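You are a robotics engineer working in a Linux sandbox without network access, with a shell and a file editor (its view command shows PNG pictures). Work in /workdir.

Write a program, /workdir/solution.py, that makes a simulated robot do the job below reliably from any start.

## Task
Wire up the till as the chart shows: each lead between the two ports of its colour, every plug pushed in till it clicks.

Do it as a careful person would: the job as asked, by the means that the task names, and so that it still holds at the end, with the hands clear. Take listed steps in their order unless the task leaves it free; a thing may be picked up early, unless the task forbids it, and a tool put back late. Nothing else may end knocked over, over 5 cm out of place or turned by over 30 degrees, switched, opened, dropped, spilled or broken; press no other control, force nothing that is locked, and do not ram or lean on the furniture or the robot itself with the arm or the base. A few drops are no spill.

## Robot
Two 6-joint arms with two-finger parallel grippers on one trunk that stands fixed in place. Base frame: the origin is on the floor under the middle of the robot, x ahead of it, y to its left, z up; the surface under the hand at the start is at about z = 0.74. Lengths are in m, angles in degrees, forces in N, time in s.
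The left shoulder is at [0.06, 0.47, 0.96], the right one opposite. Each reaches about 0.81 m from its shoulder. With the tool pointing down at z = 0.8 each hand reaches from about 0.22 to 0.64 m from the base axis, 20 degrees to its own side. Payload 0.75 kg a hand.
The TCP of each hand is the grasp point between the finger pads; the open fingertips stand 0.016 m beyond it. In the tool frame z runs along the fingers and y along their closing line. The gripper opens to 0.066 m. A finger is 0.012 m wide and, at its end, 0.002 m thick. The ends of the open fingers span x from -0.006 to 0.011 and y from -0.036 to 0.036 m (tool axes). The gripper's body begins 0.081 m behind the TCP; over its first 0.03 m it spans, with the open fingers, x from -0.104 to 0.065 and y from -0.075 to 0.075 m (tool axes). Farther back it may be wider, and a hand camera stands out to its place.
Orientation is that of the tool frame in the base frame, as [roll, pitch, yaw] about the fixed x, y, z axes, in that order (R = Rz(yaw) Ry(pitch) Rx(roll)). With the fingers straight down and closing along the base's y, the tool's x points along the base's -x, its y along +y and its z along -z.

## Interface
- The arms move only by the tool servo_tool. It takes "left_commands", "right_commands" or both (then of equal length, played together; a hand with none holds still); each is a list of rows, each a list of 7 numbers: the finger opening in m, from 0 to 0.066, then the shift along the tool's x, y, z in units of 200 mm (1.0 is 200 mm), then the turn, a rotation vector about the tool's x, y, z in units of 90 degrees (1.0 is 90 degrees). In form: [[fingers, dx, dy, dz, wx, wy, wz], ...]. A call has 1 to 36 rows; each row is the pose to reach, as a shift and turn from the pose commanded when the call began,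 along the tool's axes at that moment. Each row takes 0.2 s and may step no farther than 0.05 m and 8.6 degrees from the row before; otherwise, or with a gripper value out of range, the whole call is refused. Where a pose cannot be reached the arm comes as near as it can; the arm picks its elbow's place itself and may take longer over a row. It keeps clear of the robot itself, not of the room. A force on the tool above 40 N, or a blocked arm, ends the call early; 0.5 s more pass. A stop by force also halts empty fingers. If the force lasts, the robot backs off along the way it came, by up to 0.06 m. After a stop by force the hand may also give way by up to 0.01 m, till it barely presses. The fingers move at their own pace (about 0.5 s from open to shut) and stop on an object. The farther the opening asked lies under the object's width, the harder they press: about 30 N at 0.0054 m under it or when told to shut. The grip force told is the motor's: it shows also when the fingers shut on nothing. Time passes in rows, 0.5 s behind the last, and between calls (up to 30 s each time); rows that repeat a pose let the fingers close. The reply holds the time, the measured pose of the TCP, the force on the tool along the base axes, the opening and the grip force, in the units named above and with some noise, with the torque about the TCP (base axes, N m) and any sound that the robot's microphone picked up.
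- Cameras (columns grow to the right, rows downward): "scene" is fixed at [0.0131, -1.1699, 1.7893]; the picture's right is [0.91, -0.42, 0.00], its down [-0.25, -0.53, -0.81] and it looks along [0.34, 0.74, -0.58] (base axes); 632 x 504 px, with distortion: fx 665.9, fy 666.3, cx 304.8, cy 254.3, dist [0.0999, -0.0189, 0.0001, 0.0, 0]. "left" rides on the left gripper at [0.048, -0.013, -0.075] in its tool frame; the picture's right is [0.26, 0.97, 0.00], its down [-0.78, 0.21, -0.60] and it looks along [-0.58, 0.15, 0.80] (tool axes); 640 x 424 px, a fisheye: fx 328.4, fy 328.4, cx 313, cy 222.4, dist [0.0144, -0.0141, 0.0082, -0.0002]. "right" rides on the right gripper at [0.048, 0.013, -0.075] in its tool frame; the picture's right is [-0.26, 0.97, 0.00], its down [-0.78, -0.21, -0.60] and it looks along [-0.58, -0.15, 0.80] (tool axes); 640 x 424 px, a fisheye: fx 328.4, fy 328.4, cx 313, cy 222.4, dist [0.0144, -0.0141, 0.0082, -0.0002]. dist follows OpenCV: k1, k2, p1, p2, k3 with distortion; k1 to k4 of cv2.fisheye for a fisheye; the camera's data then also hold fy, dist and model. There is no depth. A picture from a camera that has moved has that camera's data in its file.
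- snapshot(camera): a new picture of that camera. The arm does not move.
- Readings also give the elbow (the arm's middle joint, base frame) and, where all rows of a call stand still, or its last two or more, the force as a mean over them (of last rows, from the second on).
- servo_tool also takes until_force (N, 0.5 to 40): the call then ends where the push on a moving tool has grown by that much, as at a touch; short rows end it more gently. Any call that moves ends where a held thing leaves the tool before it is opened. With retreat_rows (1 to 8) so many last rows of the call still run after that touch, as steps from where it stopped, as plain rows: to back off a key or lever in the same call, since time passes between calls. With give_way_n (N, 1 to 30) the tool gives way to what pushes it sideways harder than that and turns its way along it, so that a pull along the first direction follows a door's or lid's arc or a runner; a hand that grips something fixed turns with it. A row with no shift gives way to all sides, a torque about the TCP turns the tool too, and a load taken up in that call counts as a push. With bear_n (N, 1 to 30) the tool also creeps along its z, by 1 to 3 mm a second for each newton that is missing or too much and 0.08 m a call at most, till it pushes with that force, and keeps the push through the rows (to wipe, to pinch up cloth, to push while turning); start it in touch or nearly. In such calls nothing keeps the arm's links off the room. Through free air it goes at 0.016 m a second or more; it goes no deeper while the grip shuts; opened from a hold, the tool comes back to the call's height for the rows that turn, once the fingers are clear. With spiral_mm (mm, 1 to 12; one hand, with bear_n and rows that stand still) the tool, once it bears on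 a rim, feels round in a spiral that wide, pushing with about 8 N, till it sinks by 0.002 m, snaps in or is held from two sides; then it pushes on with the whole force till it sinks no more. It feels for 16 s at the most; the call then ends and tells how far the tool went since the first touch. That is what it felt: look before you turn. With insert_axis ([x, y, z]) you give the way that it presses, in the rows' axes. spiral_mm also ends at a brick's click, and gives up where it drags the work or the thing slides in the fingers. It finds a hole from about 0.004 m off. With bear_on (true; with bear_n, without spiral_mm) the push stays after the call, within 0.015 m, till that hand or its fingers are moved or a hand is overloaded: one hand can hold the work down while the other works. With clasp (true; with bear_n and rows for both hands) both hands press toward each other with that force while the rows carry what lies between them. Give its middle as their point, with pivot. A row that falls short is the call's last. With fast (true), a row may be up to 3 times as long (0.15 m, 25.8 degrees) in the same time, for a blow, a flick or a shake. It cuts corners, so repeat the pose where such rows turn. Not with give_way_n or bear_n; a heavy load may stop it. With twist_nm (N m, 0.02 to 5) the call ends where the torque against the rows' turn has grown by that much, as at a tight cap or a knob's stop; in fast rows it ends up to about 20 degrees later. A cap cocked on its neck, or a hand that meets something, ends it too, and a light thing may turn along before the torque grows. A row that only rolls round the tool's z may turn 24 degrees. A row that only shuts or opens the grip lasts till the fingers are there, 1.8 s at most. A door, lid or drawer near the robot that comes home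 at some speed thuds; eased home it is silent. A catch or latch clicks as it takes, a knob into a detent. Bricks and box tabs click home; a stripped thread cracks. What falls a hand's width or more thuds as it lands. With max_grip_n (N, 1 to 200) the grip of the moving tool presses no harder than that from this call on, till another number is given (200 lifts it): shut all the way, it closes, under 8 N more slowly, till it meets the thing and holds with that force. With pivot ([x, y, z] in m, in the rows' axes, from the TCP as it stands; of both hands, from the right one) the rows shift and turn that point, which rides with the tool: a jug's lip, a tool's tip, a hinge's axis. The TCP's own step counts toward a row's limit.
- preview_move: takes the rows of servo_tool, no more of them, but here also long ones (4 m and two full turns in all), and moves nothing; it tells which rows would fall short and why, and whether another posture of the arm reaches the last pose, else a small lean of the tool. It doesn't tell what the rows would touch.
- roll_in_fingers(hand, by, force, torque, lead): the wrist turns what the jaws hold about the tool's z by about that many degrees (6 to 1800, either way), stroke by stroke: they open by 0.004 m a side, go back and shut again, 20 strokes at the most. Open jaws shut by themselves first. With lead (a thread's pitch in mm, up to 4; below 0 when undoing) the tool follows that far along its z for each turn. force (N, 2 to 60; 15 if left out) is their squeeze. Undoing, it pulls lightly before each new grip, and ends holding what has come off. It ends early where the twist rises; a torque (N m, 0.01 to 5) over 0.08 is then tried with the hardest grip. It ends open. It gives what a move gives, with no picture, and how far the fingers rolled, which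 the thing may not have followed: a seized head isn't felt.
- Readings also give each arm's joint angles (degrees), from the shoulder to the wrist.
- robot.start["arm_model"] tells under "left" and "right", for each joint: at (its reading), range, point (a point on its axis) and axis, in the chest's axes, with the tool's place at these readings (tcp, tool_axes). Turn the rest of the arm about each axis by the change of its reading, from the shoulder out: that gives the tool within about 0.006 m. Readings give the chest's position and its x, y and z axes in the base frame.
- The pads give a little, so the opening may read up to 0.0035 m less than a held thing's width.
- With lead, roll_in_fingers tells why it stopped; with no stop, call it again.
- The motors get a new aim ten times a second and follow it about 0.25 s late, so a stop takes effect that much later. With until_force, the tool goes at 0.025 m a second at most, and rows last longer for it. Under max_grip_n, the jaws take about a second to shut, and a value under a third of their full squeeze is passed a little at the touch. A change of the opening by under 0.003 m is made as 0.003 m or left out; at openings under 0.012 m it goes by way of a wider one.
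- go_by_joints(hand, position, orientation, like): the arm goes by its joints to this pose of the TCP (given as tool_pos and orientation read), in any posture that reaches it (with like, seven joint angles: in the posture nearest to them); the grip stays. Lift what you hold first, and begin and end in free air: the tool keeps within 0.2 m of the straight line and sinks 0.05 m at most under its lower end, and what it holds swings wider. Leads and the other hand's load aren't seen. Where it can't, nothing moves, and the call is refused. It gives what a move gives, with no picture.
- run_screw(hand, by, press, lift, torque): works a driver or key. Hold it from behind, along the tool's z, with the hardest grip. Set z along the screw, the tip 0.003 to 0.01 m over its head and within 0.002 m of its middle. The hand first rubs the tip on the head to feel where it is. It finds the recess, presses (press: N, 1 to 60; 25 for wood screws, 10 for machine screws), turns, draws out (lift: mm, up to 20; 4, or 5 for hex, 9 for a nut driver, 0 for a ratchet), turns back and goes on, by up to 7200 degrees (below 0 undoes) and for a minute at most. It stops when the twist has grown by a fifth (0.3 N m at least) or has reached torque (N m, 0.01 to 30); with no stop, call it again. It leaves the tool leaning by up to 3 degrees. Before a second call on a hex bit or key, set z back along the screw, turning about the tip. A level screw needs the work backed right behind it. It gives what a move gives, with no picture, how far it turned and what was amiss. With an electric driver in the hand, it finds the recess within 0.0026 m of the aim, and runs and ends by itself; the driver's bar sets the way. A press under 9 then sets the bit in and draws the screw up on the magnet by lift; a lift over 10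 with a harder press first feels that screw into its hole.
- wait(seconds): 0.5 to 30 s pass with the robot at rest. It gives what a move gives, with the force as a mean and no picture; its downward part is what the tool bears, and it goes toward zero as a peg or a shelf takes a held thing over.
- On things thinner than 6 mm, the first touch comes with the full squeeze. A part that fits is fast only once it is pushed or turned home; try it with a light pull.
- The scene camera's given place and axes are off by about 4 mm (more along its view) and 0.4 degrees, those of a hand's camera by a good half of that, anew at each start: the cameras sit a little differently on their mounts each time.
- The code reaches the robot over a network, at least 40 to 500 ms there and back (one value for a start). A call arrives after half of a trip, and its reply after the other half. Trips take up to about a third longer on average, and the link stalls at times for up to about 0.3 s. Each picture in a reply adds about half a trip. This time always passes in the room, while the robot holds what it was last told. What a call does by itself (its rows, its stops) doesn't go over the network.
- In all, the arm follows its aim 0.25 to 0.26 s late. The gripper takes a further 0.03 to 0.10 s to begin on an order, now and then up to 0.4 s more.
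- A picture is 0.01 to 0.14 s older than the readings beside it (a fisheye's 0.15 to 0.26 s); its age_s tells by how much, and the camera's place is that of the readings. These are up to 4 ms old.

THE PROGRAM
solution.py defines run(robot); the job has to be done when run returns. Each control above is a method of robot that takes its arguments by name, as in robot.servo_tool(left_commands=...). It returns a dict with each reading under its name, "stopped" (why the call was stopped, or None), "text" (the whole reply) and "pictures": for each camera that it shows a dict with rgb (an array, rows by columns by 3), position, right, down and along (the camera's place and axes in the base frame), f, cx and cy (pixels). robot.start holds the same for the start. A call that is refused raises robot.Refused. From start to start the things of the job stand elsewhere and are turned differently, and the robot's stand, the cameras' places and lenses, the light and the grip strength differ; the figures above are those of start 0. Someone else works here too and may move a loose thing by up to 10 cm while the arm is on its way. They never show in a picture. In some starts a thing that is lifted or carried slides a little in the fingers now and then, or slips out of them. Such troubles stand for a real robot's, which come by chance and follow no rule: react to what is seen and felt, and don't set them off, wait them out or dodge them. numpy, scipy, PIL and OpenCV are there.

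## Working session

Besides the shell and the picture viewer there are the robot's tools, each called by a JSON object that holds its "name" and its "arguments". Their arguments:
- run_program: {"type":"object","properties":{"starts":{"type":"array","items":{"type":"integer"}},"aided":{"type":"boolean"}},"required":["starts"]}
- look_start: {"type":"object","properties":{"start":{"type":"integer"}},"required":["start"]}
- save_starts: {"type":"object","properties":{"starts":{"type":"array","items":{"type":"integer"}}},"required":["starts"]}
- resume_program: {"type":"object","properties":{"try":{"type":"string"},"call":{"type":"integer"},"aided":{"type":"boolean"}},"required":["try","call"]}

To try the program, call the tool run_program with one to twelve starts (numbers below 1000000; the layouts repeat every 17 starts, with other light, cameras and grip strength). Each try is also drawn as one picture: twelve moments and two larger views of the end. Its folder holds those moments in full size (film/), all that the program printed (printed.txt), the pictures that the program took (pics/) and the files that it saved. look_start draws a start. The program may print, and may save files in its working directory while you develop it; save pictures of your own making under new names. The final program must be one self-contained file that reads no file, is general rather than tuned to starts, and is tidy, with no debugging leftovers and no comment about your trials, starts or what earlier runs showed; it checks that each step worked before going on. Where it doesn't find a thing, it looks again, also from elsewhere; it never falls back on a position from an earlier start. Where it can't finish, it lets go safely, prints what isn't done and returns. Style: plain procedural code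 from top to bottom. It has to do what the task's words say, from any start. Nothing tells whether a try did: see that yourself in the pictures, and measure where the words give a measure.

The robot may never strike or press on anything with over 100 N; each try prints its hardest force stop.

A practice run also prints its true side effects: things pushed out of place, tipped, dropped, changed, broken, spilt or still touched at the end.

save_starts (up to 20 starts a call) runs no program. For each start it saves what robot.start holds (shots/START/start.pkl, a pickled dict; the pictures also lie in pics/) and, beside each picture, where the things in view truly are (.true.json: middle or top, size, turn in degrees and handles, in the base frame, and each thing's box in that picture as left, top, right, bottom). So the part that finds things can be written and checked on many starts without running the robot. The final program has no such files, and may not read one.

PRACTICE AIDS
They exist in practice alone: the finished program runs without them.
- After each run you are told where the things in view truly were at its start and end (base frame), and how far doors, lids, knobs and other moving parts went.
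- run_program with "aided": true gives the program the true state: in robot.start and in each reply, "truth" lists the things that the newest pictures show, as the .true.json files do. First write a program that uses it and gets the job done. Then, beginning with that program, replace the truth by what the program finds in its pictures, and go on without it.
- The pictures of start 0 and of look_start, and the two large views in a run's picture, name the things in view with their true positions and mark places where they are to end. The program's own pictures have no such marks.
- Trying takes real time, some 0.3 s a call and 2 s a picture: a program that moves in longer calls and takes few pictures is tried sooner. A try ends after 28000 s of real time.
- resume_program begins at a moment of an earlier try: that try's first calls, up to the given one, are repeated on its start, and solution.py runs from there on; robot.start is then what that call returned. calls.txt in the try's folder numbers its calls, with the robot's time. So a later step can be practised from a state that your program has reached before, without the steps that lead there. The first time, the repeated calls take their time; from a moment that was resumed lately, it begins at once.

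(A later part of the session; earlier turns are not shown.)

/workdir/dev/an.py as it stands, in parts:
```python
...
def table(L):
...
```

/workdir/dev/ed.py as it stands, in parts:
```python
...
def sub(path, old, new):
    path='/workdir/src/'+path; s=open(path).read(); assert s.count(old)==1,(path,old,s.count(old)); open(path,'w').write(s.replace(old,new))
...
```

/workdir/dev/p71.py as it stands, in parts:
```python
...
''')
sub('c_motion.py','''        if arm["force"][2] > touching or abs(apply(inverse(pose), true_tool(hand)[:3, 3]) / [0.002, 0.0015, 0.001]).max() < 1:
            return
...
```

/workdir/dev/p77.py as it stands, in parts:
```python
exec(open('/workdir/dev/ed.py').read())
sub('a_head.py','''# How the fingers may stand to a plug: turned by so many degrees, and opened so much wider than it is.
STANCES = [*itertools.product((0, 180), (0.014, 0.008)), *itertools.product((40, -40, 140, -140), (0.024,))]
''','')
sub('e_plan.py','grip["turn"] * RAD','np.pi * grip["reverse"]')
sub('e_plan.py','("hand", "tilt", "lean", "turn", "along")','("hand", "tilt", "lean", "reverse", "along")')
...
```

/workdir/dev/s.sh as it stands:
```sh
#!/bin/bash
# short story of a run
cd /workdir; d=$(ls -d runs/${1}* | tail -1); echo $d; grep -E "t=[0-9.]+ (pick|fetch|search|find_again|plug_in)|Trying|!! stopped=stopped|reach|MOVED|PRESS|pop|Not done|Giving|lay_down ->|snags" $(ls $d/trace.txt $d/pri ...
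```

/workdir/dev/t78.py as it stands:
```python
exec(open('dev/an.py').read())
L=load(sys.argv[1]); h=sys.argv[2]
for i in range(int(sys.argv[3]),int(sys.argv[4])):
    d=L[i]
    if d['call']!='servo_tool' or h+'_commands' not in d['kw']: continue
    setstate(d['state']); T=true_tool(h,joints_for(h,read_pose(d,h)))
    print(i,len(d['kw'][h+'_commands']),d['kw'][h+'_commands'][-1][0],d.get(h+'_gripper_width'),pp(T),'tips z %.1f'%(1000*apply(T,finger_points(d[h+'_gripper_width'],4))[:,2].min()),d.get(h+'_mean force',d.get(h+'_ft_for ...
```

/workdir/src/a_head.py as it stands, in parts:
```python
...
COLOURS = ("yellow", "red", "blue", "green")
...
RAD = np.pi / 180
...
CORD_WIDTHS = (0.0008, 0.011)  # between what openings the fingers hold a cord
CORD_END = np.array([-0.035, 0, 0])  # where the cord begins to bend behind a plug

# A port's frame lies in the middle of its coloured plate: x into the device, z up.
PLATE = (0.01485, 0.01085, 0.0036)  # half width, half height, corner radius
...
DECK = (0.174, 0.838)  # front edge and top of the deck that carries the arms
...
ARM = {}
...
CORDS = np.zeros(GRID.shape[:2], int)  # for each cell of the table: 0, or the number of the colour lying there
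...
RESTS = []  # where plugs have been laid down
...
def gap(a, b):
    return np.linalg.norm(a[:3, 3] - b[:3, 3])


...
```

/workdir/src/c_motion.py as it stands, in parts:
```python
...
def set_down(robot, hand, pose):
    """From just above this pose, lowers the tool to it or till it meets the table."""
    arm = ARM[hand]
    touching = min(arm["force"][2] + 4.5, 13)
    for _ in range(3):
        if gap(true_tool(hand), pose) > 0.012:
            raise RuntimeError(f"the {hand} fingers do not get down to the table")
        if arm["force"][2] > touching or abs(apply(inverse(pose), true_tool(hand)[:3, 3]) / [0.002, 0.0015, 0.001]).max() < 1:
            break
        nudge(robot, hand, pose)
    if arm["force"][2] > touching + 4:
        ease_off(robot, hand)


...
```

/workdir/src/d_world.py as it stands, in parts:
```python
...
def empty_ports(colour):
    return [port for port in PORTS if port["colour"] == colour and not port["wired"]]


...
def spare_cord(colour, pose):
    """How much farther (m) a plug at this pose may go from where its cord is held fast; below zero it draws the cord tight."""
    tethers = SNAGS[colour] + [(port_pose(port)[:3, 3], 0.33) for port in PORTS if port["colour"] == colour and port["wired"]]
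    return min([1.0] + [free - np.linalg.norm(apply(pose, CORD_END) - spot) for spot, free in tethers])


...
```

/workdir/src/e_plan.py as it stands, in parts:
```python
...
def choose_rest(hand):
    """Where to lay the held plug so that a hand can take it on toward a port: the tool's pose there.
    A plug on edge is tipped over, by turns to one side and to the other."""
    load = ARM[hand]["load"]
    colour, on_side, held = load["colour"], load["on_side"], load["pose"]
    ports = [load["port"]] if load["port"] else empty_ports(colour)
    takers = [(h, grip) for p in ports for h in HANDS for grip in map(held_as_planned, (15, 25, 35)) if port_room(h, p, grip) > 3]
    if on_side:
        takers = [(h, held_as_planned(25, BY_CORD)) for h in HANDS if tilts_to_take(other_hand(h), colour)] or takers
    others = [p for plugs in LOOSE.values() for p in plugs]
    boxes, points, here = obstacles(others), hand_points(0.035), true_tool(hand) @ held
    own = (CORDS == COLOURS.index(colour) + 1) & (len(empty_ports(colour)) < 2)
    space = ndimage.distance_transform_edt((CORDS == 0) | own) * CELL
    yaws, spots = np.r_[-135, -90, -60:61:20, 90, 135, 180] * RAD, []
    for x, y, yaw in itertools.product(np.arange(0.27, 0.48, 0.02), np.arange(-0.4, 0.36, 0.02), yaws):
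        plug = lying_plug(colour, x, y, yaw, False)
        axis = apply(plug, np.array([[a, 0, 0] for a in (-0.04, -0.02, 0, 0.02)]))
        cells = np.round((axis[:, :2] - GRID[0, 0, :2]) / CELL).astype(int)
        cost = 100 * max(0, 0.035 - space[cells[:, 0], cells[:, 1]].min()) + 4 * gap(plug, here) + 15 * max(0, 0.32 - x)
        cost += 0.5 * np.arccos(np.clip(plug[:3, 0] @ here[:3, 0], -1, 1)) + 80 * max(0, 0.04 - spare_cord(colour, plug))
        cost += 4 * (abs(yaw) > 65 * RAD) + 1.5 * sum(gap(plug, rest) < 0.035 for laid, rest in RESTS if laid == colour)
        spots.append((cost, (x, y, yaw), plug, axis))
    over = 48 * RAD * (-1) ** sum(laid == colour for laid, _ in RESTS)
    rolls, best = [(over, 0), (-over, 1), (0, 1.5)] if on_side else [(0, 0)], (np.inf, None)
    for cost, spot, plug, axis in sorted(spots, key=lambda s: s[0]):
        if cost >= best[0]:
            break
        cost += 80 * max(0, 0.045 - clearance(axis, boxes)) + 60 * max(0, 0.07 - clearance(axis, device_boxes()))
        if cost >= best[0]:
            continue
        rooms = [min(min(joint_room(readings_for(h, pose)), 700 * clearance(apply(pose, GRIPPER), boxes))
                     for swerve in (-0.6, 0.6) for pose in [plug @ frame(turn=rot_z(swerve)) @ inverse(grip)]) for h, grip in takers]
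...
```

```bash
cd /workdir; dev/s.sh 073_start27 2>&1 | head -120
```

```text
runs/073_start27
[44] find_snags -> {'yellow': [(array([0.4937, 0.0965, 0.742 ]), np.float64(0.1657496008428885))]}
[44] pick yellow [445.2 -105.6 746.5] [-0.8 -2.1 -118.3] right t0 l0 a-4 s14 -> None 4.1
[64] lay_down -> ['yellow [400.9 -84. 744.7] [-1.7 1.9 -118.8]', 'red [286.6 -13.3 745. ] [-0.8 3. -122.6]', 'red [326.6 -38.5 744.1] [-2.1 1.9 -121.4
[64] pick yellow [400.9 -84. 744.7] [-1.7 1.9 -118.8] left t25 l10 a-4 s14 -> cash drawer 1.4
[75] plug_in left cash drawer yellow room 21
[102] PRESS cash drawer yellow left 6.5(0) 10.0(-0) 11.0(-0) 11.7(-0) 12.5(-0) 13.2(-0) 14.3(-0) 16.2(0) 18.7(0) [18.7 -1.7 0.4] [-3. 18. -3.] 9 => Tr
[108] pick yellow [380.6 -37.3 747.6] [-1.8 5.2 -114.1] left t40 l0 a-4 s14 -> printer 0.5
  X the yellow plug is not where it was.
[111] search yellow
[113] pick blue [328.4 -301.9 742.2] [-6.9 -5. 69.9] right t25 l0 a-4 s14 -> till 0.0
[124] plug_in right till blue room 19
[145] PRESS till blue right 5.1(-1) 6.5(-1) 8.7(-1) 10.3(-1) [10.3 -0. -1.5] [-3. -7. -1.] 7 => True
[151] pick red [287.3 -12.1 747.2] [1.5 1.3 -122.3] right t10 l10 a-4 s14 -> till 1.9
[163] plug_in right till red room 28
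[185] PRESS till red right 6.1(0) 8.1(-0) 10.8(-0) [10.8 0. -0.3] [-5. -4. -1.] 7 => True
[191] pick red [327.4 -39. 745.5] [1.1 1.7 -119.6] right t15 l-20 a-4 s8 -> printer 2.6
  X the red plug is not where it was.
[193] pick yellow [377.4 17.3 747.9] [0.5 0.3 -97.5] right t30 l20 REV a9 s8 -> None 6.6
[215] lay_down -> ['yellow [384.6 -29.1 745.8] [6.6 -5.6 -71.6]', 'red [306.7 67.1 744.4] [0.8 2.3 157. ]', 'blue [280.7 -277.3 744.8] [-0.6 1.2 64.6]
[215] pick red [306.7 67.1 744.4] [0.8 2.3 157. ] right t20 l-10 a-4 s14 -> printer 0.8
  X the red plug is not where it was.
[218] pick red [327. 76.3 744.4] [-0.4 1.8 126.1] right t25 l0 a-4 s14 -> printer 0.4
[229] plug_in right printer red room 14
[248] PRESS printer red right 6.0(-1) 10.1(-1) [10.1 -0.9 -0.6] [-10. -17. -1.] 4 => True
[254] pick yellow [384.6 -29.1 745.8] [6.6 -5.6 -71.6] left t45 l-10 a3 s8 -> printer 2.3
[266] plug_in left printer yellow room 4
[289] PRESS printer yellow left 4.4(-0) 7.4(-1) 10.0(-1) 12.8(-1) 15.7(-1) 19.0(-1) 22.2(-1) [22.2 1.2 -0.5] [-2. 14. -3.] 9 => True
[295] pick green SIDE [344.3 -221.2 749. ] [86.3 -1.1 -126.3] right t0 l0 REV a-4 s14 -> None 4.0
[313] lay_down -> ['blue [280.7 -277.3 744.8] [-0.6 1.2 64.6]', 'green SIDE [278.8 -184.2 748.3] [88.6 1.2 72.1]']
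[313] pick green SIDE [278.8 -184.2 748.3] [88.6 1.2 72.1] right t0 l0 a-4 s14 -> None 3.5
  X the green plug is not where it was.
[315] pick blue [279.9 -163.1 742.1] [-14.8 -1.9 113.3] right t25 l0 a-4 s14 -> printer 0.0
 [322] !! stopped=stopped in row 1 (right hand): the force on the tool passed its limit at 42 N (the readings are from after the stop); the commanded 
  X the right arm was held up.
[325] pick green SIDE [178.6 85.2 752.9] [87.2 8. -52.1] right t45 l20 REV a9 s8 -> None 7.8
  X the green plug is not where it was.
[327] pick blue [278.3 -162.4 743.8] [-0.6 -2.2 113.8] right t20 l0 a-9 s14 -> printer 1.0
[337] plug_in right printer blue room 20
[355] PRESS printer blue right 3.9(-0) 7.6(-1) 10.0(-1) [10. -0.3 -1.1] [-1. -7. -1.] 11 => True
[361] pick green SIDE [175.9 92.1 751.2] [86.7 3.6 -51.8] right t45 l30 REV a9 s8 -> None 10.6
  X the green plug is not where it was.
[368] search green
[411] fetch green
  X the green lead cannot be taken.
[411] search green
[455] fetch green
  X the green lead cannot be taken.
[455] search green
[497] fetch green
  X the green lead cannot be taken.
[497] search green
[539] fetch green
  X the green lead cannot be taken.
[539] search green
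[581] fetch green
  X the green lead cannot be taken.
[581] search green
[623] fetch green
  X the green lead cannot be taken.
[623] search green
[665] fetch green
  X the green lead cannot be taken.
[665] search green
[707] fetch green
  X the green lead cannot be taken.
[707] search green
[751] fetch green
  X the green lead cannot be taken.
[751] search green
[793] fetch green
  X the green lead cannot be taken.
[793] search green
[835] fetch green
  X the green lead cannot be taken.
[835] search green
[844] pick green SIDE [181.7 83.8 749.5] [82. 10.8 101.2] right t25 l30 a-22 s8 -> None 8.0
  X the green plug is not where it was.
[846] search green
[887] fetch green
  X the green lead cannot be taken.
[887] search green
```

```bash
cd /workdir; python - <<'E'
exec(open('/workdir/dev/ed.py').read())
sub('e_plan.py','''    A plug on edge is tipped over, by turns to one side and to the other."""
    load = ARM[hand]["load"]
    colour, on_side, held = load["colour"], load["on_side"], load["pose"]
''','''    A plug on edge is tipped over, by turns to one side and to the other. A lead that is loose at both ends
    is moved little, as it could slide off the table."""
    load = ARM[hand]["load"]
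    colour, on_side, held = load["colour"], load["on_side"], load["pose"]
    adrift, earlier = len(empty_ports(colour)) == 2, [rest for laid, rest in RESTS if laid == colour]
''')
sub('e_plan.py','''    if on_side:
        takers = [(h, held''','''    if on_side and (not adrift or len(earlier) > 3):
        takers = [(h, held''')
sub('e_plan.py','''    own = (CORDS == COLOURS.index(colour) + 1) & (len(empty_ports(colour)) < 2)
''','''    own = (CORDS == COLOURS.index(colour) + 1) & (not adrift)
''')
sub('e_plan.py','''        cost = 100 * max(0, 0.035 - space[cells[:, 0], cells[:, 1]].min()) + 4 * gap(plug, here) + 15 * max(0, 0.32 - x)
        cost += 0.5 * np.arccos(np.clip(plug[:3, 0] @ here[:3, 0], -1, 1)) + 80 * max(0, 0.04 - spare_cord(colour, plug))
        cost += 4 * (abs(yaw) > 65 * RAD) + 1.5 * sum(gap(plug, rest) < 0.035 for laid, rest in RESTS if laid == colour)
''','''        cost = 100 * max(0, 0.035 - space[cells[:, 0], cells[:, 1]].min()) + 4 * gap(plug, here) + 15 * max(0, 0.32 - x)
        cost += 0.5 * np.arccos(np.clip(plug[:3, 0] @ here[:3, 0], -1, 1)) + 80 * max(0, 0.04 - spare_cord(colour, plug))
        cost += 4 * (abs(yaw) > 65 * RAD) + 1.5 * sum(gap(plug, rest) < 0.035 for rest in earlier)
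        cost += adrift * (8 * gap(plug, here) + 30 * max(0, DECK[0] + 0.025 - x + LOOP * np.cos(yaw)))
''')
sub('e_plan.py','''    over = 48 * RAD * (-1) ** sum(laid == colour for laid, _ in RESTS)
    rolls, best = [(over, 0), (-over, 1), (0, 1.5)] if on_side''','''    over = 48 * RAD * (-1) ** len(earlier)
    rolls, best = [(over, 0), (-over, 1), (0, 3)] if on_side''')
sub('a_head.py','''CORD_END = np.array([-0.035, 0, 0])  # where the cord begins to bend behind a plug
''','''CORD_END = np.array([-0.035, 0, 0])  # where the cord begins to bend behind a plug
LOOP = 0.28  # how far the loop of a loose lead lies behind its plugs
''')
sub('c_motion.py','''    if arm["force"][2] > touching + 4:
''','''    if arm["force"][2] > touching + 1:
''')
E
dev/build.sh q; grep -n "set_down" -A3 runs/073_start27/trace.txt | head -5; python dev/t78.py 073_start27 right 316 323
```

```text
1895 solution.py
316 19 0.045 0.0448 [ 294.5 -196.7  819.4] [-179.9   25.1  -66.8] tips z 801.5 [1.59, 1.64, 3.65] 
318 5 0.031 0.0307 [ 284.6 -174.2  777.6] [-179.4   25.2  -65.6] tips z 759.6 [-6.27, -5.7, 4.76] 
320 6 0.031 0.0307 [ 282.6 -170.8  758.6] [179.7  24.9 -66.5] tips z 740.7 [-5.91, -6.08, 5.74] 
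321 3 0.031 0.0314 [ 283.5 -168.5  757.2] [-179.4   25.1  -65.9] tips z 739.2 [-4.12, -9.0, 12.17] 
322 5 0.0 0.0233 [ 282.2 -167.8  757.1] [-179.7   25.1  -66.2] tips z 739.2 [-2.31, -9.48, 13.91] stopped in row 1 (right hand):
```

{"name": "run_program", "arguments": {"starts": [44,34,35,37,38,39], "aided": true}}

```text
start 44: the program ran to its end; ended at 1328 s after 563 calls; force stops 0; side effects: none; picture: runs/074_start44/film.png
truly, at the start (base frame, m): yellow lead middle [0.491, 0.022, 0.743]; yellow plug middle [0.399, -0.093, 0.746], turned 151.0 degrees; yellow plug middle [0.441, -0.116, 0.746], turned 151.0 degrees; red lead middle [0.383, 0.089, 0.743]; red plug middle [0.287, -0.019, 0.746], turned 148.0 degrees; red plug middle [0.327, -0.044, 0.746], turned 148.0 degrees; blue lead middle [0.24, -0.425, 0.743]; blue plug middle [0.275, -0.283, 0.746], turned -28.0 degrees; blue plug middle [0.32, -0.305, 0.746], turned -23.0 degrees; green lead middle [0.239, -0.331, 0.756]; green plug middle [0.276, -0.189, 0.75], turned -31.0 degrees; green plug middle [0.34, -0.23, 0.75], turned -40.0 degrees; till computer middle [0.59, -0.29, 0.868], turned -90.0 degrees; receipt printer middle [0.606, -0.07, 0.807], turned -93.0 degrees; counter scale middle [0.599, -0.562, 0.788], turned -97.0 degrees; cash drawer middle [0.62, 0.208, 0.785], turned -77.0 degrees
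truly, at the end (base frame, m): yellow lead middle [0.479, 0.062, 0.757]; yellow plug middle [0.484, 0.093, 0.786], turned -75.0 degrees; yellow plug middle [0.504, -0.016, 0.785], turned -90.0 degrees; red lead middle [0.449, -0.156, 0.756]; red plug middle [0.473, -0.29, 0.785], turned -90.0 degrees; red plug middle [0.5, -0.065, 0.785], turned 86.0 degrees; blue lead middle [0.347, -0.16, 0.759]; blue plug middle [0.497, -0.115, 0.785], turned -93.0 degrees; blue plug middle [0.474, -0.22, 0.784], turned -90.0 degrees; green lead middle [0.344, -0.43, 0.76]; green plug middle [0.474, -0.36, 0.785], turned -89.0 degrees; green plug middle [0.489, -0.492, 0.784], turned -99.0 degrees; counter scale middle [0.599, -0.562, 0.788], turned -97.0 degrees; till computer middle [0.59, -0.29, 0.868], turned -90.0 degrees
[1, 1, 1, 1, 1, 1, 1, 1] retries 7 presses 9 False

start 34: the program ran to its end; ended at 2167 s after 900 calls; force stops 1, the hardest at 40 N; side effects: till yellow lead a on the floor; till yellow lead b on the floor; picture: runs/074_start34/film.png
truly, at the start (base frame, m): yellow lead middle [0.451, 0.235, 0.743]; yellow plug middle [0.405, 0.1, 0.746], turned 164.0 degrees; yellow plug middle [0.451, 0.087, 0.746], turned 164.0 degrees; red lead middle [0.376, 0.342, 0.743]; red plug middle [0.338, 0.202, 0.746], turned 174.0 degrees; red plug middle [0.386, 0.197, 0.746], turned 174.0 degrees; blue lead middle [0.28, -0.233, 0.743]; blue plug middle [0.259, -0.089, 0.746], turned -1.0 degrees; blue plug middle [0.307, -0.09, 0.746], turned -1.0 degrees; green lead middle [0.364, -0.125, 0.743]; green plug middle [0.276, -0.01, 0.746], turned 26.0 degrees; green plug middle [0.319, 0.011, 0.746], turned 26.0 degrees; receipt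 printer middle [0.582, 0.152, 0.807], turned -90.0 degrees; till computer middle [0.619, -0.083, 0.868], turned -90.0 degrees; counter scale middle [0.572, -0.368, 0.788], turned -115.0 degrees; cash drawer middle [0.638, 0.382, 0.785], turned -91.0 degrees
truly, at the end (base frame, m): red lead middle [0.363, 0.025, 0.759]; red plug middle [0.503, -0.084, 0.784], turned -91.0 degrees; red plug middle [0.48, 0.149, 0.784], turned -87.0 degrees; blue lead middle [0.353, 0.029, 0.76]; blue plug middle [0.48, 0.099, 0.785], turned -90.0 degrees; blue plug middle [0.502, -0.013, 0.784], turned -92.0 degrees; green lead middle [0.385, -0.238, 0.758]; green plug middle [0.503, -0.155, 0.785], turned -86.0 degrees; green plug middle [0.49, -0.267, 0.784], turned -118.0 degrees; receipt printer middle [0.586, 0.152, 0.807], turned -88.0 degrees; till computer middle [0.619, -0.083, 0.868], turned -90.0 degrees; cash drawer middle [0.638, 0.382, 0.785], turned -91.0 degrees; counter scale middle [0.572, -0.368, 0.788], turned -115.0 degrees
[0, 0, 1, 1, 1, 1, 1, 1] retries 18 presses 6 True

start 35: the program ran to its end; ended at 1074 s after 408 calls; force stops 0; side effects: none; picture: runs/074_start35/film.png
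truly, at the start (base frame, m): yellow lead middle [0.332, 0.072, 0.743]; yellow plug middle [0.35, -0.076, 0.746], turned -160.0 degrees; yellow plug middle [0.394, -0.057, 0.746], turned -171.0 degrees; red lead middle [0.314, 0.183, 0.745]; red plug middle [0.271, 0.036, 0.747], turned 168.0 degrees; red plug middle [0.322, 0.048, 0.746], turned 171.0 degrees; blue lead middle [0.246, -0.268, 0.743]; blue plug middle [0.233, -0.124, 0.746], turned -5.0 degrees; blue plug middle [0.281, -0.128, 0.746], turned -5.0 degrees; green lead middle [0.406, -0.349, 0.743]; green plug middle [0.412, -0.204, 0.746], turned -12.0 degrees; green plug middle [0.459, -0.214, 0.746], turned -12.0 degrees; till computer middle [0.602, -0.231, 0.868], turned -88.0 degrees; receipt printer middle [0.58, -0.01, 0.807], turned -90.0 degrees; counter scale middle [0.59, -0.486, 0.788], turned -91.0 degrees; cash drawer middle [0.594, 0.224, 0.785], turned -85.0 degrees
truly, at the end (base frame, m): yellow lead middle [0.345, 0.036, 0.764]; yellow plug middle [0.476, 0.039, 0.785], turned -92.0 degrees; yellow plug middle [0.446, 0.126, 0.785], turned -83.0 degrees; red lead middle [0.353, -0.103, 0.762]; red plug middle [0.487, -0.235, 0.785], turned -87.0 degrees; red plug middle [0.473, -0.012, 0.784], turned -90.0 degrees; blue lead middle [0.341, -0.123, 0.757]; blue plug middle [0.474, -0.064, 0.784], turned -85.0 degrees; blue plug middle [0.483, -0.166, 0.784], turned -85.0 degrees; green lead middle [0.366, -0.398, 0.76]; green plug middle [0.474, -0.43, 0.786], turned -90.0 degrees; green plug middle [0.489, -0.305, 0.785], turned -87.0 degrees; counter scale middle [0.59, -0.486, 0.788], turned -91.0 degrees
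[1, 1, 1, 1, 1, 1, 1, 1] retries 1 presses 8 False

start 37: the program ran to its end; ended at 1947 s after 901 calls; force stops 0; side effects: till yellow lead a is still touched; picture: runs/074_start37/film.png
truly, at the start (base frame, m): yellow lead middle [0.423, 0.2, 0.743]; yellow plug middle [0.371, 0.068, 0.746], turned 158.0 degrees; yellow plug middle [0.416, 0.05, 0.746], turned 158.0 degrees; red lead middle [0.299, 0.12, 0.743]; red plug middle [0.28, -0.024, 0.746], turned -178.0 degrees; red plug middle [0.328, -0.022, 0.746], turned -178.0 degrees; blue lead middle [0.264, -0.337, 0.743]; blue plug middle [0.281, -0.193, 0.746], turned -16.0 degrees; blue plug middle [0.327, -0.207, 0.746], turned -16.0 degrees; green lead middle [0.377, -0.237, 0.743]; green plug middle [0.304, -0.111, 0.746], turned 18.0 degrees; green plug middle [0.35, -0.096, 0.746], turned 18.0 degrees; till computer middle [0.599, -0.146, 0.868], turned -88.0 degrees; receipt printer middle [0.562, 0.085, 0.807], turned -90.0 degrees
truly, at the end (base frame, m): yellow lead middle [0.251, 0.285, 0.745]; yellow plug middle [0.39, 0.344, 0.749], turned -30.0 degrees; red lead middle [0.332, -0.089, 0.76]; red plug middle [0.483, -0.149, 0.784], turned -89.0 degrees; red plug middle [0.44, 0.036, 0.785], turned -70.0 degrees; blue lead middle [0.341, -0.099, 0.759]; blue plug middle [0.456, -0.011, 0.784], turned -71.0 degrees; blue plug middle [0.48, -0.081, 0.784], turned -84.0 degrees; green lead middle [0.386, -0.324, 0.76]; green plug middle [0.485, -0.221, 0.785], turned -85.0 degrees; green plug middle [0.508, -0.333, 0.785], turned -94.0 degrees; cash drawer middle [0.601, 0.324, 0.785], turned -87.0 degrees; receipt printer middle [0.54, 0.071, 0.807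], turned -71.0 degrees; counter scale middle [0.622, -0.393, 0.788], turned -92.0 degrees
[0, 0, 1, 1, 1, 1, 1, 1] retries 11 presses 9 True

start 38: the program ran to its end; ended at 1006 s after 449 calls; force stops 0; side effects: none; picture: runs/074_start38/film.png
truly, at the start (base frame, m): yellow lead middle [0.493, 0.112, 0.743]; yellow plug middle [0.402, -0.003, 0.746], turned 151.0 degrees; yellow plug middle [0.444, -0.026, 0.746], turned 151.0 degrees; red lead middle [0.31, 0.146, 0.743]; red plug middle [0.236, 0.022, 0.746], turned 159.0 degrees; red plug middle [0.28, 0.004, 0.746], turned 159.0 degrees; blue lead middle [0.371, -0.224, 0.743]; blue plug middle [0.304, -0.099, 0.746], turned 15.0 degrees; blue plug middle [0.348, -0.079, 0.746], turned 25.0 degrees; green lead middle [0.422, -0.35, 0.744]; green plug middle [0.409, -0.21, 0.749], turned -1.0 degrees; green plug middle [0.431, -0.204, 0.746], turned 3.0 degrees; till computer middle [0.608, -0.189, 0.868], turned -89.0 degrees; receipt printer middle [0.626, 0.045, 0.807], turned -91.0 degrees; counter scale middle [0.614, -0.441, 0.788], turned -95.0 degrees; cash drawer middle [0.638, 0.286, 0.785], turned -82.0 degrees
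truly, at the end (base frame, m): yellow lead middle [0.492, 0.145, 0.756]; yellow plug middle [0.523, 0.095, 0.785], turned -88.0 degrees; yellow plug middle [0.496, 0.178, 0.786], turned -80.0 degrees; red lead middle [0.465, -0.008, 0.76]; red plug middle [0.521, 0.047, 0.785], turned -92.0 degrees; red plug middle [0.492, -0.189, 0.785], turned -92.0 degrees; blue lead middle [0.37, -0.061, 0.756]; blue plug middle [0.52, -0.004, 0.784], turned -90.0 degrees; blue plug middle [0.491, -0.12, 0.784], turned -90.0 degrees; green lead middle [0.385, -0.363, 0.759]; green plug middle [0.492, -0.262, 0.785], turned -86.0 degrees; green plug middle [0.504, -0.375, 0.785], turned -95.0 degrees; counter scale middle [0.614, -0.441, 0.788], turned -95.0 degrees
[1, 1, 1, 1, 1, 1, 1, 1] retries 0 presses 9 False

start 39: the program ran to its end; ended at 1374 s after 560 calls; force stops 1, the hardest at 40 N; side effects: none; picture: runs/074_start39/film.png
truly, at the start (base frame, m): yellow lead middle [0.535, 0.137, 0.743]; yellow plug middle [0.457, 0.013, 0.746], turned 157.0 degrees; yellow plug middle [0.501, -0.006, 0.746], turned 157.0 degrees; red lead middle [0.39, 0.244, 0.743]; red plug middle [0.307, 0.126, 0.746], turned 154.0 degrees; red plug middle [0.35, 0.105, 0.746], turned 154.0 degrees; blue lead middle [0.299, -0.19, 0.743]; blue plug middle [0.271, -0.048, 0.746], turned 1.0 degrees; blue plug middle [0.319, -0.047, 0.746], turned 1.0 degrees; green lead middle [0.456, -0.304, 0.743]; green plug middle [0.403, -0.169, 0.746], turned 12.0 degrees; green plug middle [0.45, -0.159, 0.746], turned 12.0 degrees; receipt printer middle [0.63, 0.04, 0.808], turned -90.0 degrees; till computer middle [0.618, -0.191, 0.868], turned -94.0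 degrees; cash drawer middle [0.718, 0.288, 0.785], turned -84.0 degrees
truly, at the end (base frame, m): yellow lead middle [0.545, 0.161, 0.758]; yellow plug middle [0.572, 0.188, 0.785], turned 94.0 degrees; yellow plug middle [0.533, 0.109, 0.785], turned -95.0 degrees; red lead middle [0.493, 0.02, 0.778]; red plug middle [0.501, -0.182, 0.785], turned -97.0 degrees; red plug middle [0.525, 0.06, 0.785], turned -96.0 degrees; blue lead middle [0.375, -0.038, 0.757]; blue plug middle [0.519, 0.01, 0.784], turned -97.0 degrees; blue plug middle [0.506, -0.112, 0.784], turned -96.0 degrees; green lead middle [0.359, -0.322, 0.76]; green plug middle [0.496, -0.254, 0.784], turned -90.0 degrees; green plug middle [0.495, -0.392, 0.785], turned -91.0 degrees; counter scale middle [0.612, -0.446, 0.788], turned -89.0 degrees
[1, 1, 1, 1, 1, 1, 1, 1] retries 12 presses 11 False
```

```bash
cd /workdir; dev/s.sh 074_start34 0 480 190
```

```text
runs/074_start34
[26] find_snags -> {'yellow': [(array([0.4957, 0.2926, 0.742 ]), np.float64(0.17730017828622427))]}
[26] pick yellow [454.4 84.1 748.4] [1.1 -1.5 -108.2] left t15 l20 a-4 s8 -> cash drawer 1.6
[46] lay_down -> ['yellow [411.2 95.1 741.3] [-7.7 9.2 -105.4]', 'red [344.3 199.2 746.8] [0.8 2. -95.7]', 'red [392. 193.9 746.7] [1.4 1. -93.8]', 'blue [310.9 -93.5 745.6] [-2.1 -1.7 89.2]
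[46] pick yellow [411.2 95.1 741.3] [-7.7 9.2 -105.4] left t25 l10 a-4 s14 -> cash drawer 0.7
[65] lay_down -> ['yellow SIDE [417.3 322. 750.4] [88.6 2.8 65. ]', 'red [344.3 199.2 746.8] [0.8 2. -95.7]', 'red [392. 193.9 746.7] [1.4 1. -93.8]', 'blue [310.9 -93.5 745.6] [-2.1 -1.7 89
[65] pick green [279.5 -12.3 744.6] [1.4 -3.5 115.6] right t25 l0 a-4 s14 -> till 0.0
[76] plug_in right till green room 24
[95] PRESS till green right 3.4(1) 5.2(-0) 6.3(-0) 7.6(-0) 8.6(-0) [8.6 0.5 -0.5] [-2. -6. -1.] 9 => True
[101] pick green [322.6 8.5 747.1] [-1.1 0.3 116.2] right t25 l0 a-4 s14 -> scale 0.0
  X the green plug is not where it was.
[103] pick green [325.5 -19.1 745.4] [5.1 -1.4 96.9] right t25 l0 a3 s14 -> scale 0.5
[113] plug_in right scale green room 29
[132] PRESS scale green right 3.0(-1) 4.1(-1) 6.2(-1) 8.4(-2) 10.1(-1) [10.1 -0.1 -1.5] [1. -10. -0.] 7 => True
[138] pick red [392. 193.9 746.7] [1.4 1. -93.8] left t25 l0 a-4 s14 -> printer 0.0
[150] plug_in left printer red room 27
[168] PRESS printer red left 4.6(-0) 7.6(-0) 9.7(0) [9.7 0.9 0.2] [-1. 6. -2.] 10 => True
[174] pick yellow [404.3 260.1 750.8] [-3.7 2.3 -66.6] left t25 l0 a-4 s14 -> printer 0.0
  X the left hand cannot take the yellow plug well.
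[176] pick red [343.5 198.6 745.2] [-1. -1. -93.6] left t15 l0 a-4 s14 -> None 3.5
  X the red plug is not where it was.
[178] pick red [393.3 89.7 747.6] [0.7 0.6 -27.7] right t10 l20 a-4 s8 -> till 2.2
[190] plug_in right till red room 13
[209] PRESS till red right 6.1(0) 10.6(-0) [10.6 0.2 -0.3] [-8. -12. -0.] 5 => True
[215] pick yellow [405.6 257.4 750.2] [3.1 9.4 -62.3] left t25 l0 a3 s14 -> printer 1.0
 [223] !! stopped=stopped in row 1 (left hand): the force on the tool passed its limit at 40 N (the readings are from after the stop); the commanded pose is now the measured one heard=None [
  X the left arm was held up.
[226] pick blue [310.9 -93.5 745.6] [-2.1 -1.7 89.2] right t30 l0 a-4 s14 -> till 0.2
[237] plug_in right till blue room 8
[261] PRESS till blue right 2.8(-1) 4.7(-2) 5.1(-2) 5.7(-2) 6.1(-2) 7.3(-2) 8.1(-2) 9.1(-2) [9.1 -0.5 -2. ] [-3. -13. 2.] 9 => True
[267] pick yellow SIDE [425.8 322.2 750.6] [87.3 3.5 70.3] left t10 l0 a-9 s8 -> None 4.5
  X the yellow plug is not where it was.
[270] pick blue [262.2 -91.1 746. ] [-0.7 -0.6 88.1] right t15 l10 a-4 s14 -> None 4.2
  X the blue plug is not where it was.
[273] search blue
[283] pick blue [228.8 -70. 743.4] [1.5 1.4 125.8] right t45 l0 a-4 s14 -> None 4.1
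[302] lay_down -> ['blue [393.2 63.6 745.2] [-3.9 -1.8 27.3]']
[302] pick blue [393.2 63.6 745.2] [-3.9 -1.8 27.3] left t25 l0 a-4 s14 -> printer 0.0
[315] plug_in left printer blue room 22
[343] PRESS printer blue left 3.2(0) 5.1(-0) 6.1(-1) 6.6(-1) 7.5(-2) 8.5(-1) 9.1(-2) 9.5(-2) 10.4(-2) 11.3(-2) 12.3(-2) 13.5(-2) 14.3(-1) [14.3 -2. -1.1] [1. 9. 1.] 11 => True
[349] search yellow
[392] fetch yellow
  X the yellow lead cannot be taken.
[395] search yellow
[438] fetch yellow
  X the yellow lead cannot be taken.
[438] search yellow
```

```bash
cd /workdir; dev/s.sh 074_start37 0 999 190
```

```text
runs/074_start37
[26] find_snags -> {'yellow': [(array([0.4547, 0.2633, 0.742 ]), np.float64(0.17512321802743203))]}
[26] pick yellow [417.6 53.7 747. ] [-3.9 -3.4 -112.3] left t10 l10 a-4 s14 -> cash drawer 1.1
[38] plug_in left cash drawer yellow room 23
[49] lay_down -> ['yellow [353.8 285.4 751.8] [-17.1 -6.3 50.8]', 'yellow SIDE [373.2 71.1 749.9] [111.5 1. -112.1]', 'blue [279.4 -192.3 745.8] [1.3 -0.8 73.2]', 'blue SIDE [325. -206.5 749
[49] pick green [304.1 -110.7 745.4] [-0.5 -1.2 108.2] right t25 l0 a-4 s14 -> till 0.0
[60] plug_in right till green room 15
[81] PRESS till green right 3.4(-1) 5.9(-2) 8.2(-1) 11.0(-1) [11. 0.3 -0.6] [-3. -4. 1.] 5 => True
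[87] pick green [348.3 -96.2 747.5] [-1.1 -0.4 108.3] right t20 l0 a-4 s14 -> scale 0.1
[98] plug_in right scale green room 10
[117] PRESS scale green right 2.9(-0) 4.6(-1) 6.3(-1) 8.4(-1) [8.4 0.1 -0.6] [-1. -4. -2.] 9 => True
[123] pick yellow [353.8 285.4 751.8] [-17.1 -6.3 50.8] left t45 l0 a-9 s14 -> cash drawer 0.8
  X the yellow plug is not where it was.
[126] search yellow
[128] pick yellow [378.2 125. 748.2] [3.2 0.9 -96. ] left t25 l0 a-4 s14 -> cash drawer 0.0
[138] plug_in left cash drawer yellow room 15
[151] lay_down -> ['yellow [369.6 142.4 749.3] [1. 4.7 -66.7]', 'yellow [351.9 286.6 753. ] [14.8 1.1 51.2]', 'blue [279.4 -192.3 745.8] [1.3 -0.8 73.2]', 'blue SIDE [325. -206.5 749. ] [104
[151] pick yellow [369.6 142.4 749.3] [1. 4.7 -66.7] left t20 l0 a-4 s14 -> printer 0.1
[161] plug_in left printer yellow room 25
[174] lay_down -> ['yellow SIDE [360.9 187.5 749.6] [86. 4. -19.1]', 'blue [279.4 -192.3 745.8] [1.3 -0.8 73.2]', 'blue SIDE [325. -206.5 749. ] [104. -4.8 73.7]']
[174] search red
[177] pick red [328.3 -21.1 746.2] [1.7 -0.8 -88. ] left t25 l0 a-4 s14 -> printer 0.0
[188] plug_in left printer red room 24
[210] PRESS printer red left 7.1(-1) 9.1(-1) 11.3(-2) 13.2(-1) [13.2 -0.1 -1.4] [-4. 13. -2.] 7 => True
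[216] pick red [278.7 -25.5 742. ] [-2.7 8.7 -92.5] right t20 l0 a-4 s14 -> till 0.3
[228] plug_in right till red room 24
[248] PRESS till red right 5.5(-0) 7.7(-1) 10.5(-1) [10.5 0.2 -0.7] [-7. -10. -0.] 4 => True
[254] pick blue [324. -206.4 744.2] [-2.6 1.7 75.1] right t30 l0 a-4 s14 -> till 0.1
[264] plug_in right till blue room 22
[284] PRESS till blue right 3.7(-1) 5.9(-2) 7.8(-2) 10.2(-1) [10.2 -0.1 -1.1] [2. -3. 2.] 12 => True
[290] pick blue [278.6 -192.7 746.9] [0.5 -0.2 73.2] right t35 l10 a-4 s14 -> printer 1.4
  X the blue plug is not where it was.
[292] search blue
[306] pick blue SIDE [205.7 -95.3 747.6] [92.4 0.4 119.2] right t35 l10 a-45 s14 -> None 1.1
[318] plug_in right printer blue room 8
[345] PRESS printer blue right 1.1(-3) 2.4(-3) 3.6(-2) 4.8(-2) 6.0(-2) [6. 1.6 -2.2] [0. -21. 3.] 10 => False
[354] PRESS printer blue right 6.9(-4) 7.7(-2) 9.1(-1) 13.3(4) 33.5(8) [33.5 -11.8 7.7] [5. -13. 0.] 11 => False
  X the blue port of the printer is not where it was.
  X the right fingers do not get down to the table.
[372] find_again printer[470.1 33.7 785.2] [0. 0. -0.]
[377] MOVED printer blue [470.1 33.7 785.2] [0. 0. -0.] -> [482.2 26.6 783.1] [0.1 -0.1 2.7]
[377] pick blue [378.4 26.8 746. ] [-0.8 3.6 7.8] left t35 l0 a3 s8 -> printer 1.2
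  X the blue plug is not where it was.
[379] search blue
[384] pick yellow [364.9 198.2 748.5] [-14. -0.2 -22. ] left t15 l0 a-4 s14 -> printer 0.2
[404] lay_down -> ['yellow SIDE [390.4 180.7 747.4] [102. -1.9 12.3]', 'yellow [304.2 246.4 742.7] [-19.5 2.5 -16.1]']
[404] search blue
[409] pick blue [379.3 28.6 745.1] [2.1 3.1 7.1] left t25 l0 a-4 s8 -> printer 1.0
  X the blue plug is not where it was.
[412] pick yellow [304.2 246.4 742.7] [-19.5 2.5 -16.1] left t10 l0 a-4 s14 -> cash drawer 0.3
  X the yellow plug is not where it was.
[414] pick yellow [283.2 206. 747.8] [-1.3 1.8 -50.7] left t10 l0 a-4 s14 -> printer 0.3
[424] plug_in left printer yellow room 24
[434] lay_down -> ['yellow [385. 103. 751.2] [2.5 6.9 -34.2]', 'yellow [386.6 169.8 750.6] [14. 1.4 37. ]']
[434] search blue
[439] pick yellow [386.6 169.8 750.6] [14. 1.4 37. ] left t25 l0 a-4 s14 -> cash drawer 0.0
[450] plug_in left cash drawer yellow room 16
[460] lay_down -> ['yellow [379.6 227.9 750.2] [13. 0.7 43.7]', 'yellow [386.2 101.8 747.7] [3.8 3.6 -33.7]', 'blue [378.9 28.3 744.8] [1.3 2.9 6.9]']
[460] pick yellow [379.6 227.9 750.2] [13. 0.7 43.7] left t25 l0 a-4 s14 -> cash drawer 0.0
[480] lay_down -> ['yellow [347.8 336.1 751.6] [7.1 4. 62.9]', 'yellow [386.2 101.8 747.7] [3.8 3.6 -33.7]', 'blue [378.9 28.3 744.8] [1.3 2.9 6.9]']
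[480] pick blue [378.9 28.3 744.8] [1.3 2.9 6.9] right t40 l-10 a-4 s14 -> printer 1.3
  X the right hand cannot take the blue plug well.
[483] pick yellow [347.8 336.1 751.6] [7.1 4. 62.9] left t25 l0 a-4 s14 -> cash drawer 0.0
[494] plug_in left cash drawer yellow room 16
[505] lay_down -> ['yellow [406.6 147.6 745. ] [-1.1 3.6 -39.3]']
[505] search blue
[510] pick yellow [404.4 150.3 748.7] [2. -0.1 -50.7] left t20 l0 a-4 s14 -> cash drawer 0.1
[521] plug_in left cash drawer yellow room 16
[534] lay_down -> ['yellow [388.4 272.7 749.1] [12.1 -2. 22.4]', 'yellow [345.3 191. 746.6] [3.1 -0.1 -32.5]']
[534] search blue
[539] pick yellow [388.4 272.7 749.1] [12.1 -2. 22.4] left t25 l0 a-4 s14 -> cash drawer 0.0
[557] lay_down -> ['yellow [374.9 330.9 751.7] [12.2 2.7 52.8]', 'yellow [345.3 191. 746.6] [3.1 -0.1 -32.5]', 'blue [378.9 28.3 745.2] [1.7 2.6 6.8]']
[557] pick blue [378.9 28.3 745.2] [1.7 2.6 6.8] right t40 l-10 a-4 s14 -> printer 1.4
  X the right hand cannot take the blue plug well.
[560] pick yellow [374.9 330.9 751.7] [12.2 2.7 52.8] left t25 l0 a-4 s14 -> cash drawer 0.0
[573] plug_in left cash drawer yellow room 16
[583] lay_down -> ['yellow [351.3 193.4 746.9] [1.8 -2.2 18.6]', 'yellow [415.2 224.5 740.9] [9.2 1.6 38.1]', 'blue [382.9 26.2 744.3] [-0.4 5.1 7.7]']
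[583] pick yellow [415.2 224.5 740.9] [9.2 1.6 38.1] left t25 l0 a-4 s14 -> printer 0.0
[601] lay_down -> ['yellow [385.3 278.1 749.4] [9.7 0.2 46. ]', 'yellow [351.3 193.4 746.9] [1.8 -2.2 18.6]', 'blue [382.9 26.2 744.3] [-0.4 5.1 7.7]']
[601] pick yellow [385.3 278.1 749.4] [9.7 0.2 46. ] left t25 l0 a-4 s14 -> cash drawer 0.0
[611] plug_in left cash drawer yellow room 16
[654] PRESS cash drawer yellow left 5.2(-1) 5.8(-2) 6.6(-2) 7.1(-2) 8.1(-2) 8.5(-2) 8.8(-2) 9.5(-2) 10.2(-1) 10.7(-1) 11.6(-1) 12.1(-1) 13.4(-1) 14.2(-1) 15.7(0) 17.3(1) 18.8(1) 19.9(2) 20.2
[670] lay_down -> ['yellow [363.3 307.3 750.2] [7.7 0.7 29.2]', 'yellow [351.3 193.4 746.9] [1.8 -2.2 18.6]', 'blue [382.9 26.2 744.3] [-0.4 5.1 7.7]']
[670] pick yellow [363.3 307.3 750.2] [7.7 0.7 29.2] left t25 l0 a-4 s14 -> cash drawer 0.0
[689] lay_down -> ['yellow SIDE [317.8 248.7 751.1] [120. 0.8 6.6]', 'blue [382.9 26.2 744.3] [-0.4 5.1 7.7]']
[689] pick yellow SIDE [317.8 248.7 751.1] [120. 0.8 6.6] left t0 l0 a3 s14 -> None 4.5
[707] lay_down -> ['yellow SIDE [571.8 173.8 747.6] [88.7 -2. 21.9]', 'blue [382.9 26.2 744.3] [-0.4 5.1 7.7]']
[707] fetch blue
[724] MOVED printer blue [482.2 26.6 783.1] [0. 0. 2.7] -> [470.7 -6.1 785. ] [-0.1 0. 18.2]
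  X the blue lead had to be moved first.
[724] find_again printer[470.7 -6.1 785. ] [0. 0. 18.2]
[726] pick blue [377.4 -50.2 747.4] [0.9 4.4 10.3] right t20 l0 a-4 s8 -> printer 0.6
[736] plug_in right printer blue room 18
[753] PRESS printer blue right 3.4(-0) 6.3(-0) 8.9(-0) [8.9 0.3 -0.2] [-2. -5. 0.] 9 => True
[759] pick yellow [368.5 201.6 748.1] [2.8 2.1 44. ] left t25 l0 a-4 s14 -> cash drawer 0.0
  X the yellow plug is not where it was.
[767] pick yellow [389.2 230.7 752.2] [2.9 16.5 68.7] left t25 l0 a-4 s8 -> cash drawer 0.5
[777] plug_in left printer yellow room 24
[790] lay_down -> ['yellow [323.6 250. 749.7] [7.7 2.2 76. ]']
[790] pick yellow [323.6 250. 749.7] [7.7 2.2 76. ] left t25 l0 a-4 s14 -> cash drawer 0.0
[800] plug_in left cash drawer yellow room 16
[810] lay_down -> ['yellow [321.2 287.1 750.4] [10.3 2.4 73.3]']
[810] pick yellow [321.2 287.1 750.4] [10.3 2.4 73.3] left t25 l0 a-4 s14 -> cash drawer 0.0
[820] plug_in left cash drawer yellow room 16
[830] lay_down -> ['yellow [379.8 241.7 747. ] [1.4 6. -8.1]']
[830] pick yellow [379.8 241.7 747. ] [1.4 6. -8.1] left t30 l0 a-4 s14 -> cash drawer 0.2
[842] plug_in left cash drawer yellow room 17
[852] lay_down -> ['yellow [308.1 342.6 748.9] [2.4 10.4 55.1]']
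[852] pick yellow [308.1 342.6 748.9] [2.4 10.4 55.1] left t25 l0 a-4 s14 -> cash drawer 0.0
[862] plug_in left cash drawer yellow room 15
[876] lay_down -> ['yellow [349.8 331.5 751.1] [18.1 1.7 59. ]']
[876] pick yellow [349.8 331.5 751.1] [18.1 1.7 59. ] left t25 l0 a-4 s14 -> cash drawer 0.0
[893] lay_down -> ['yellow [388.2 335.2 757.2] [8.1 8.5 60.5]']
[893] pick yellow [388.2 335.2 757.2] [8.1 8.5 60.5] left t25 l0 a-4 s14 -> cash drawer 0.0
```

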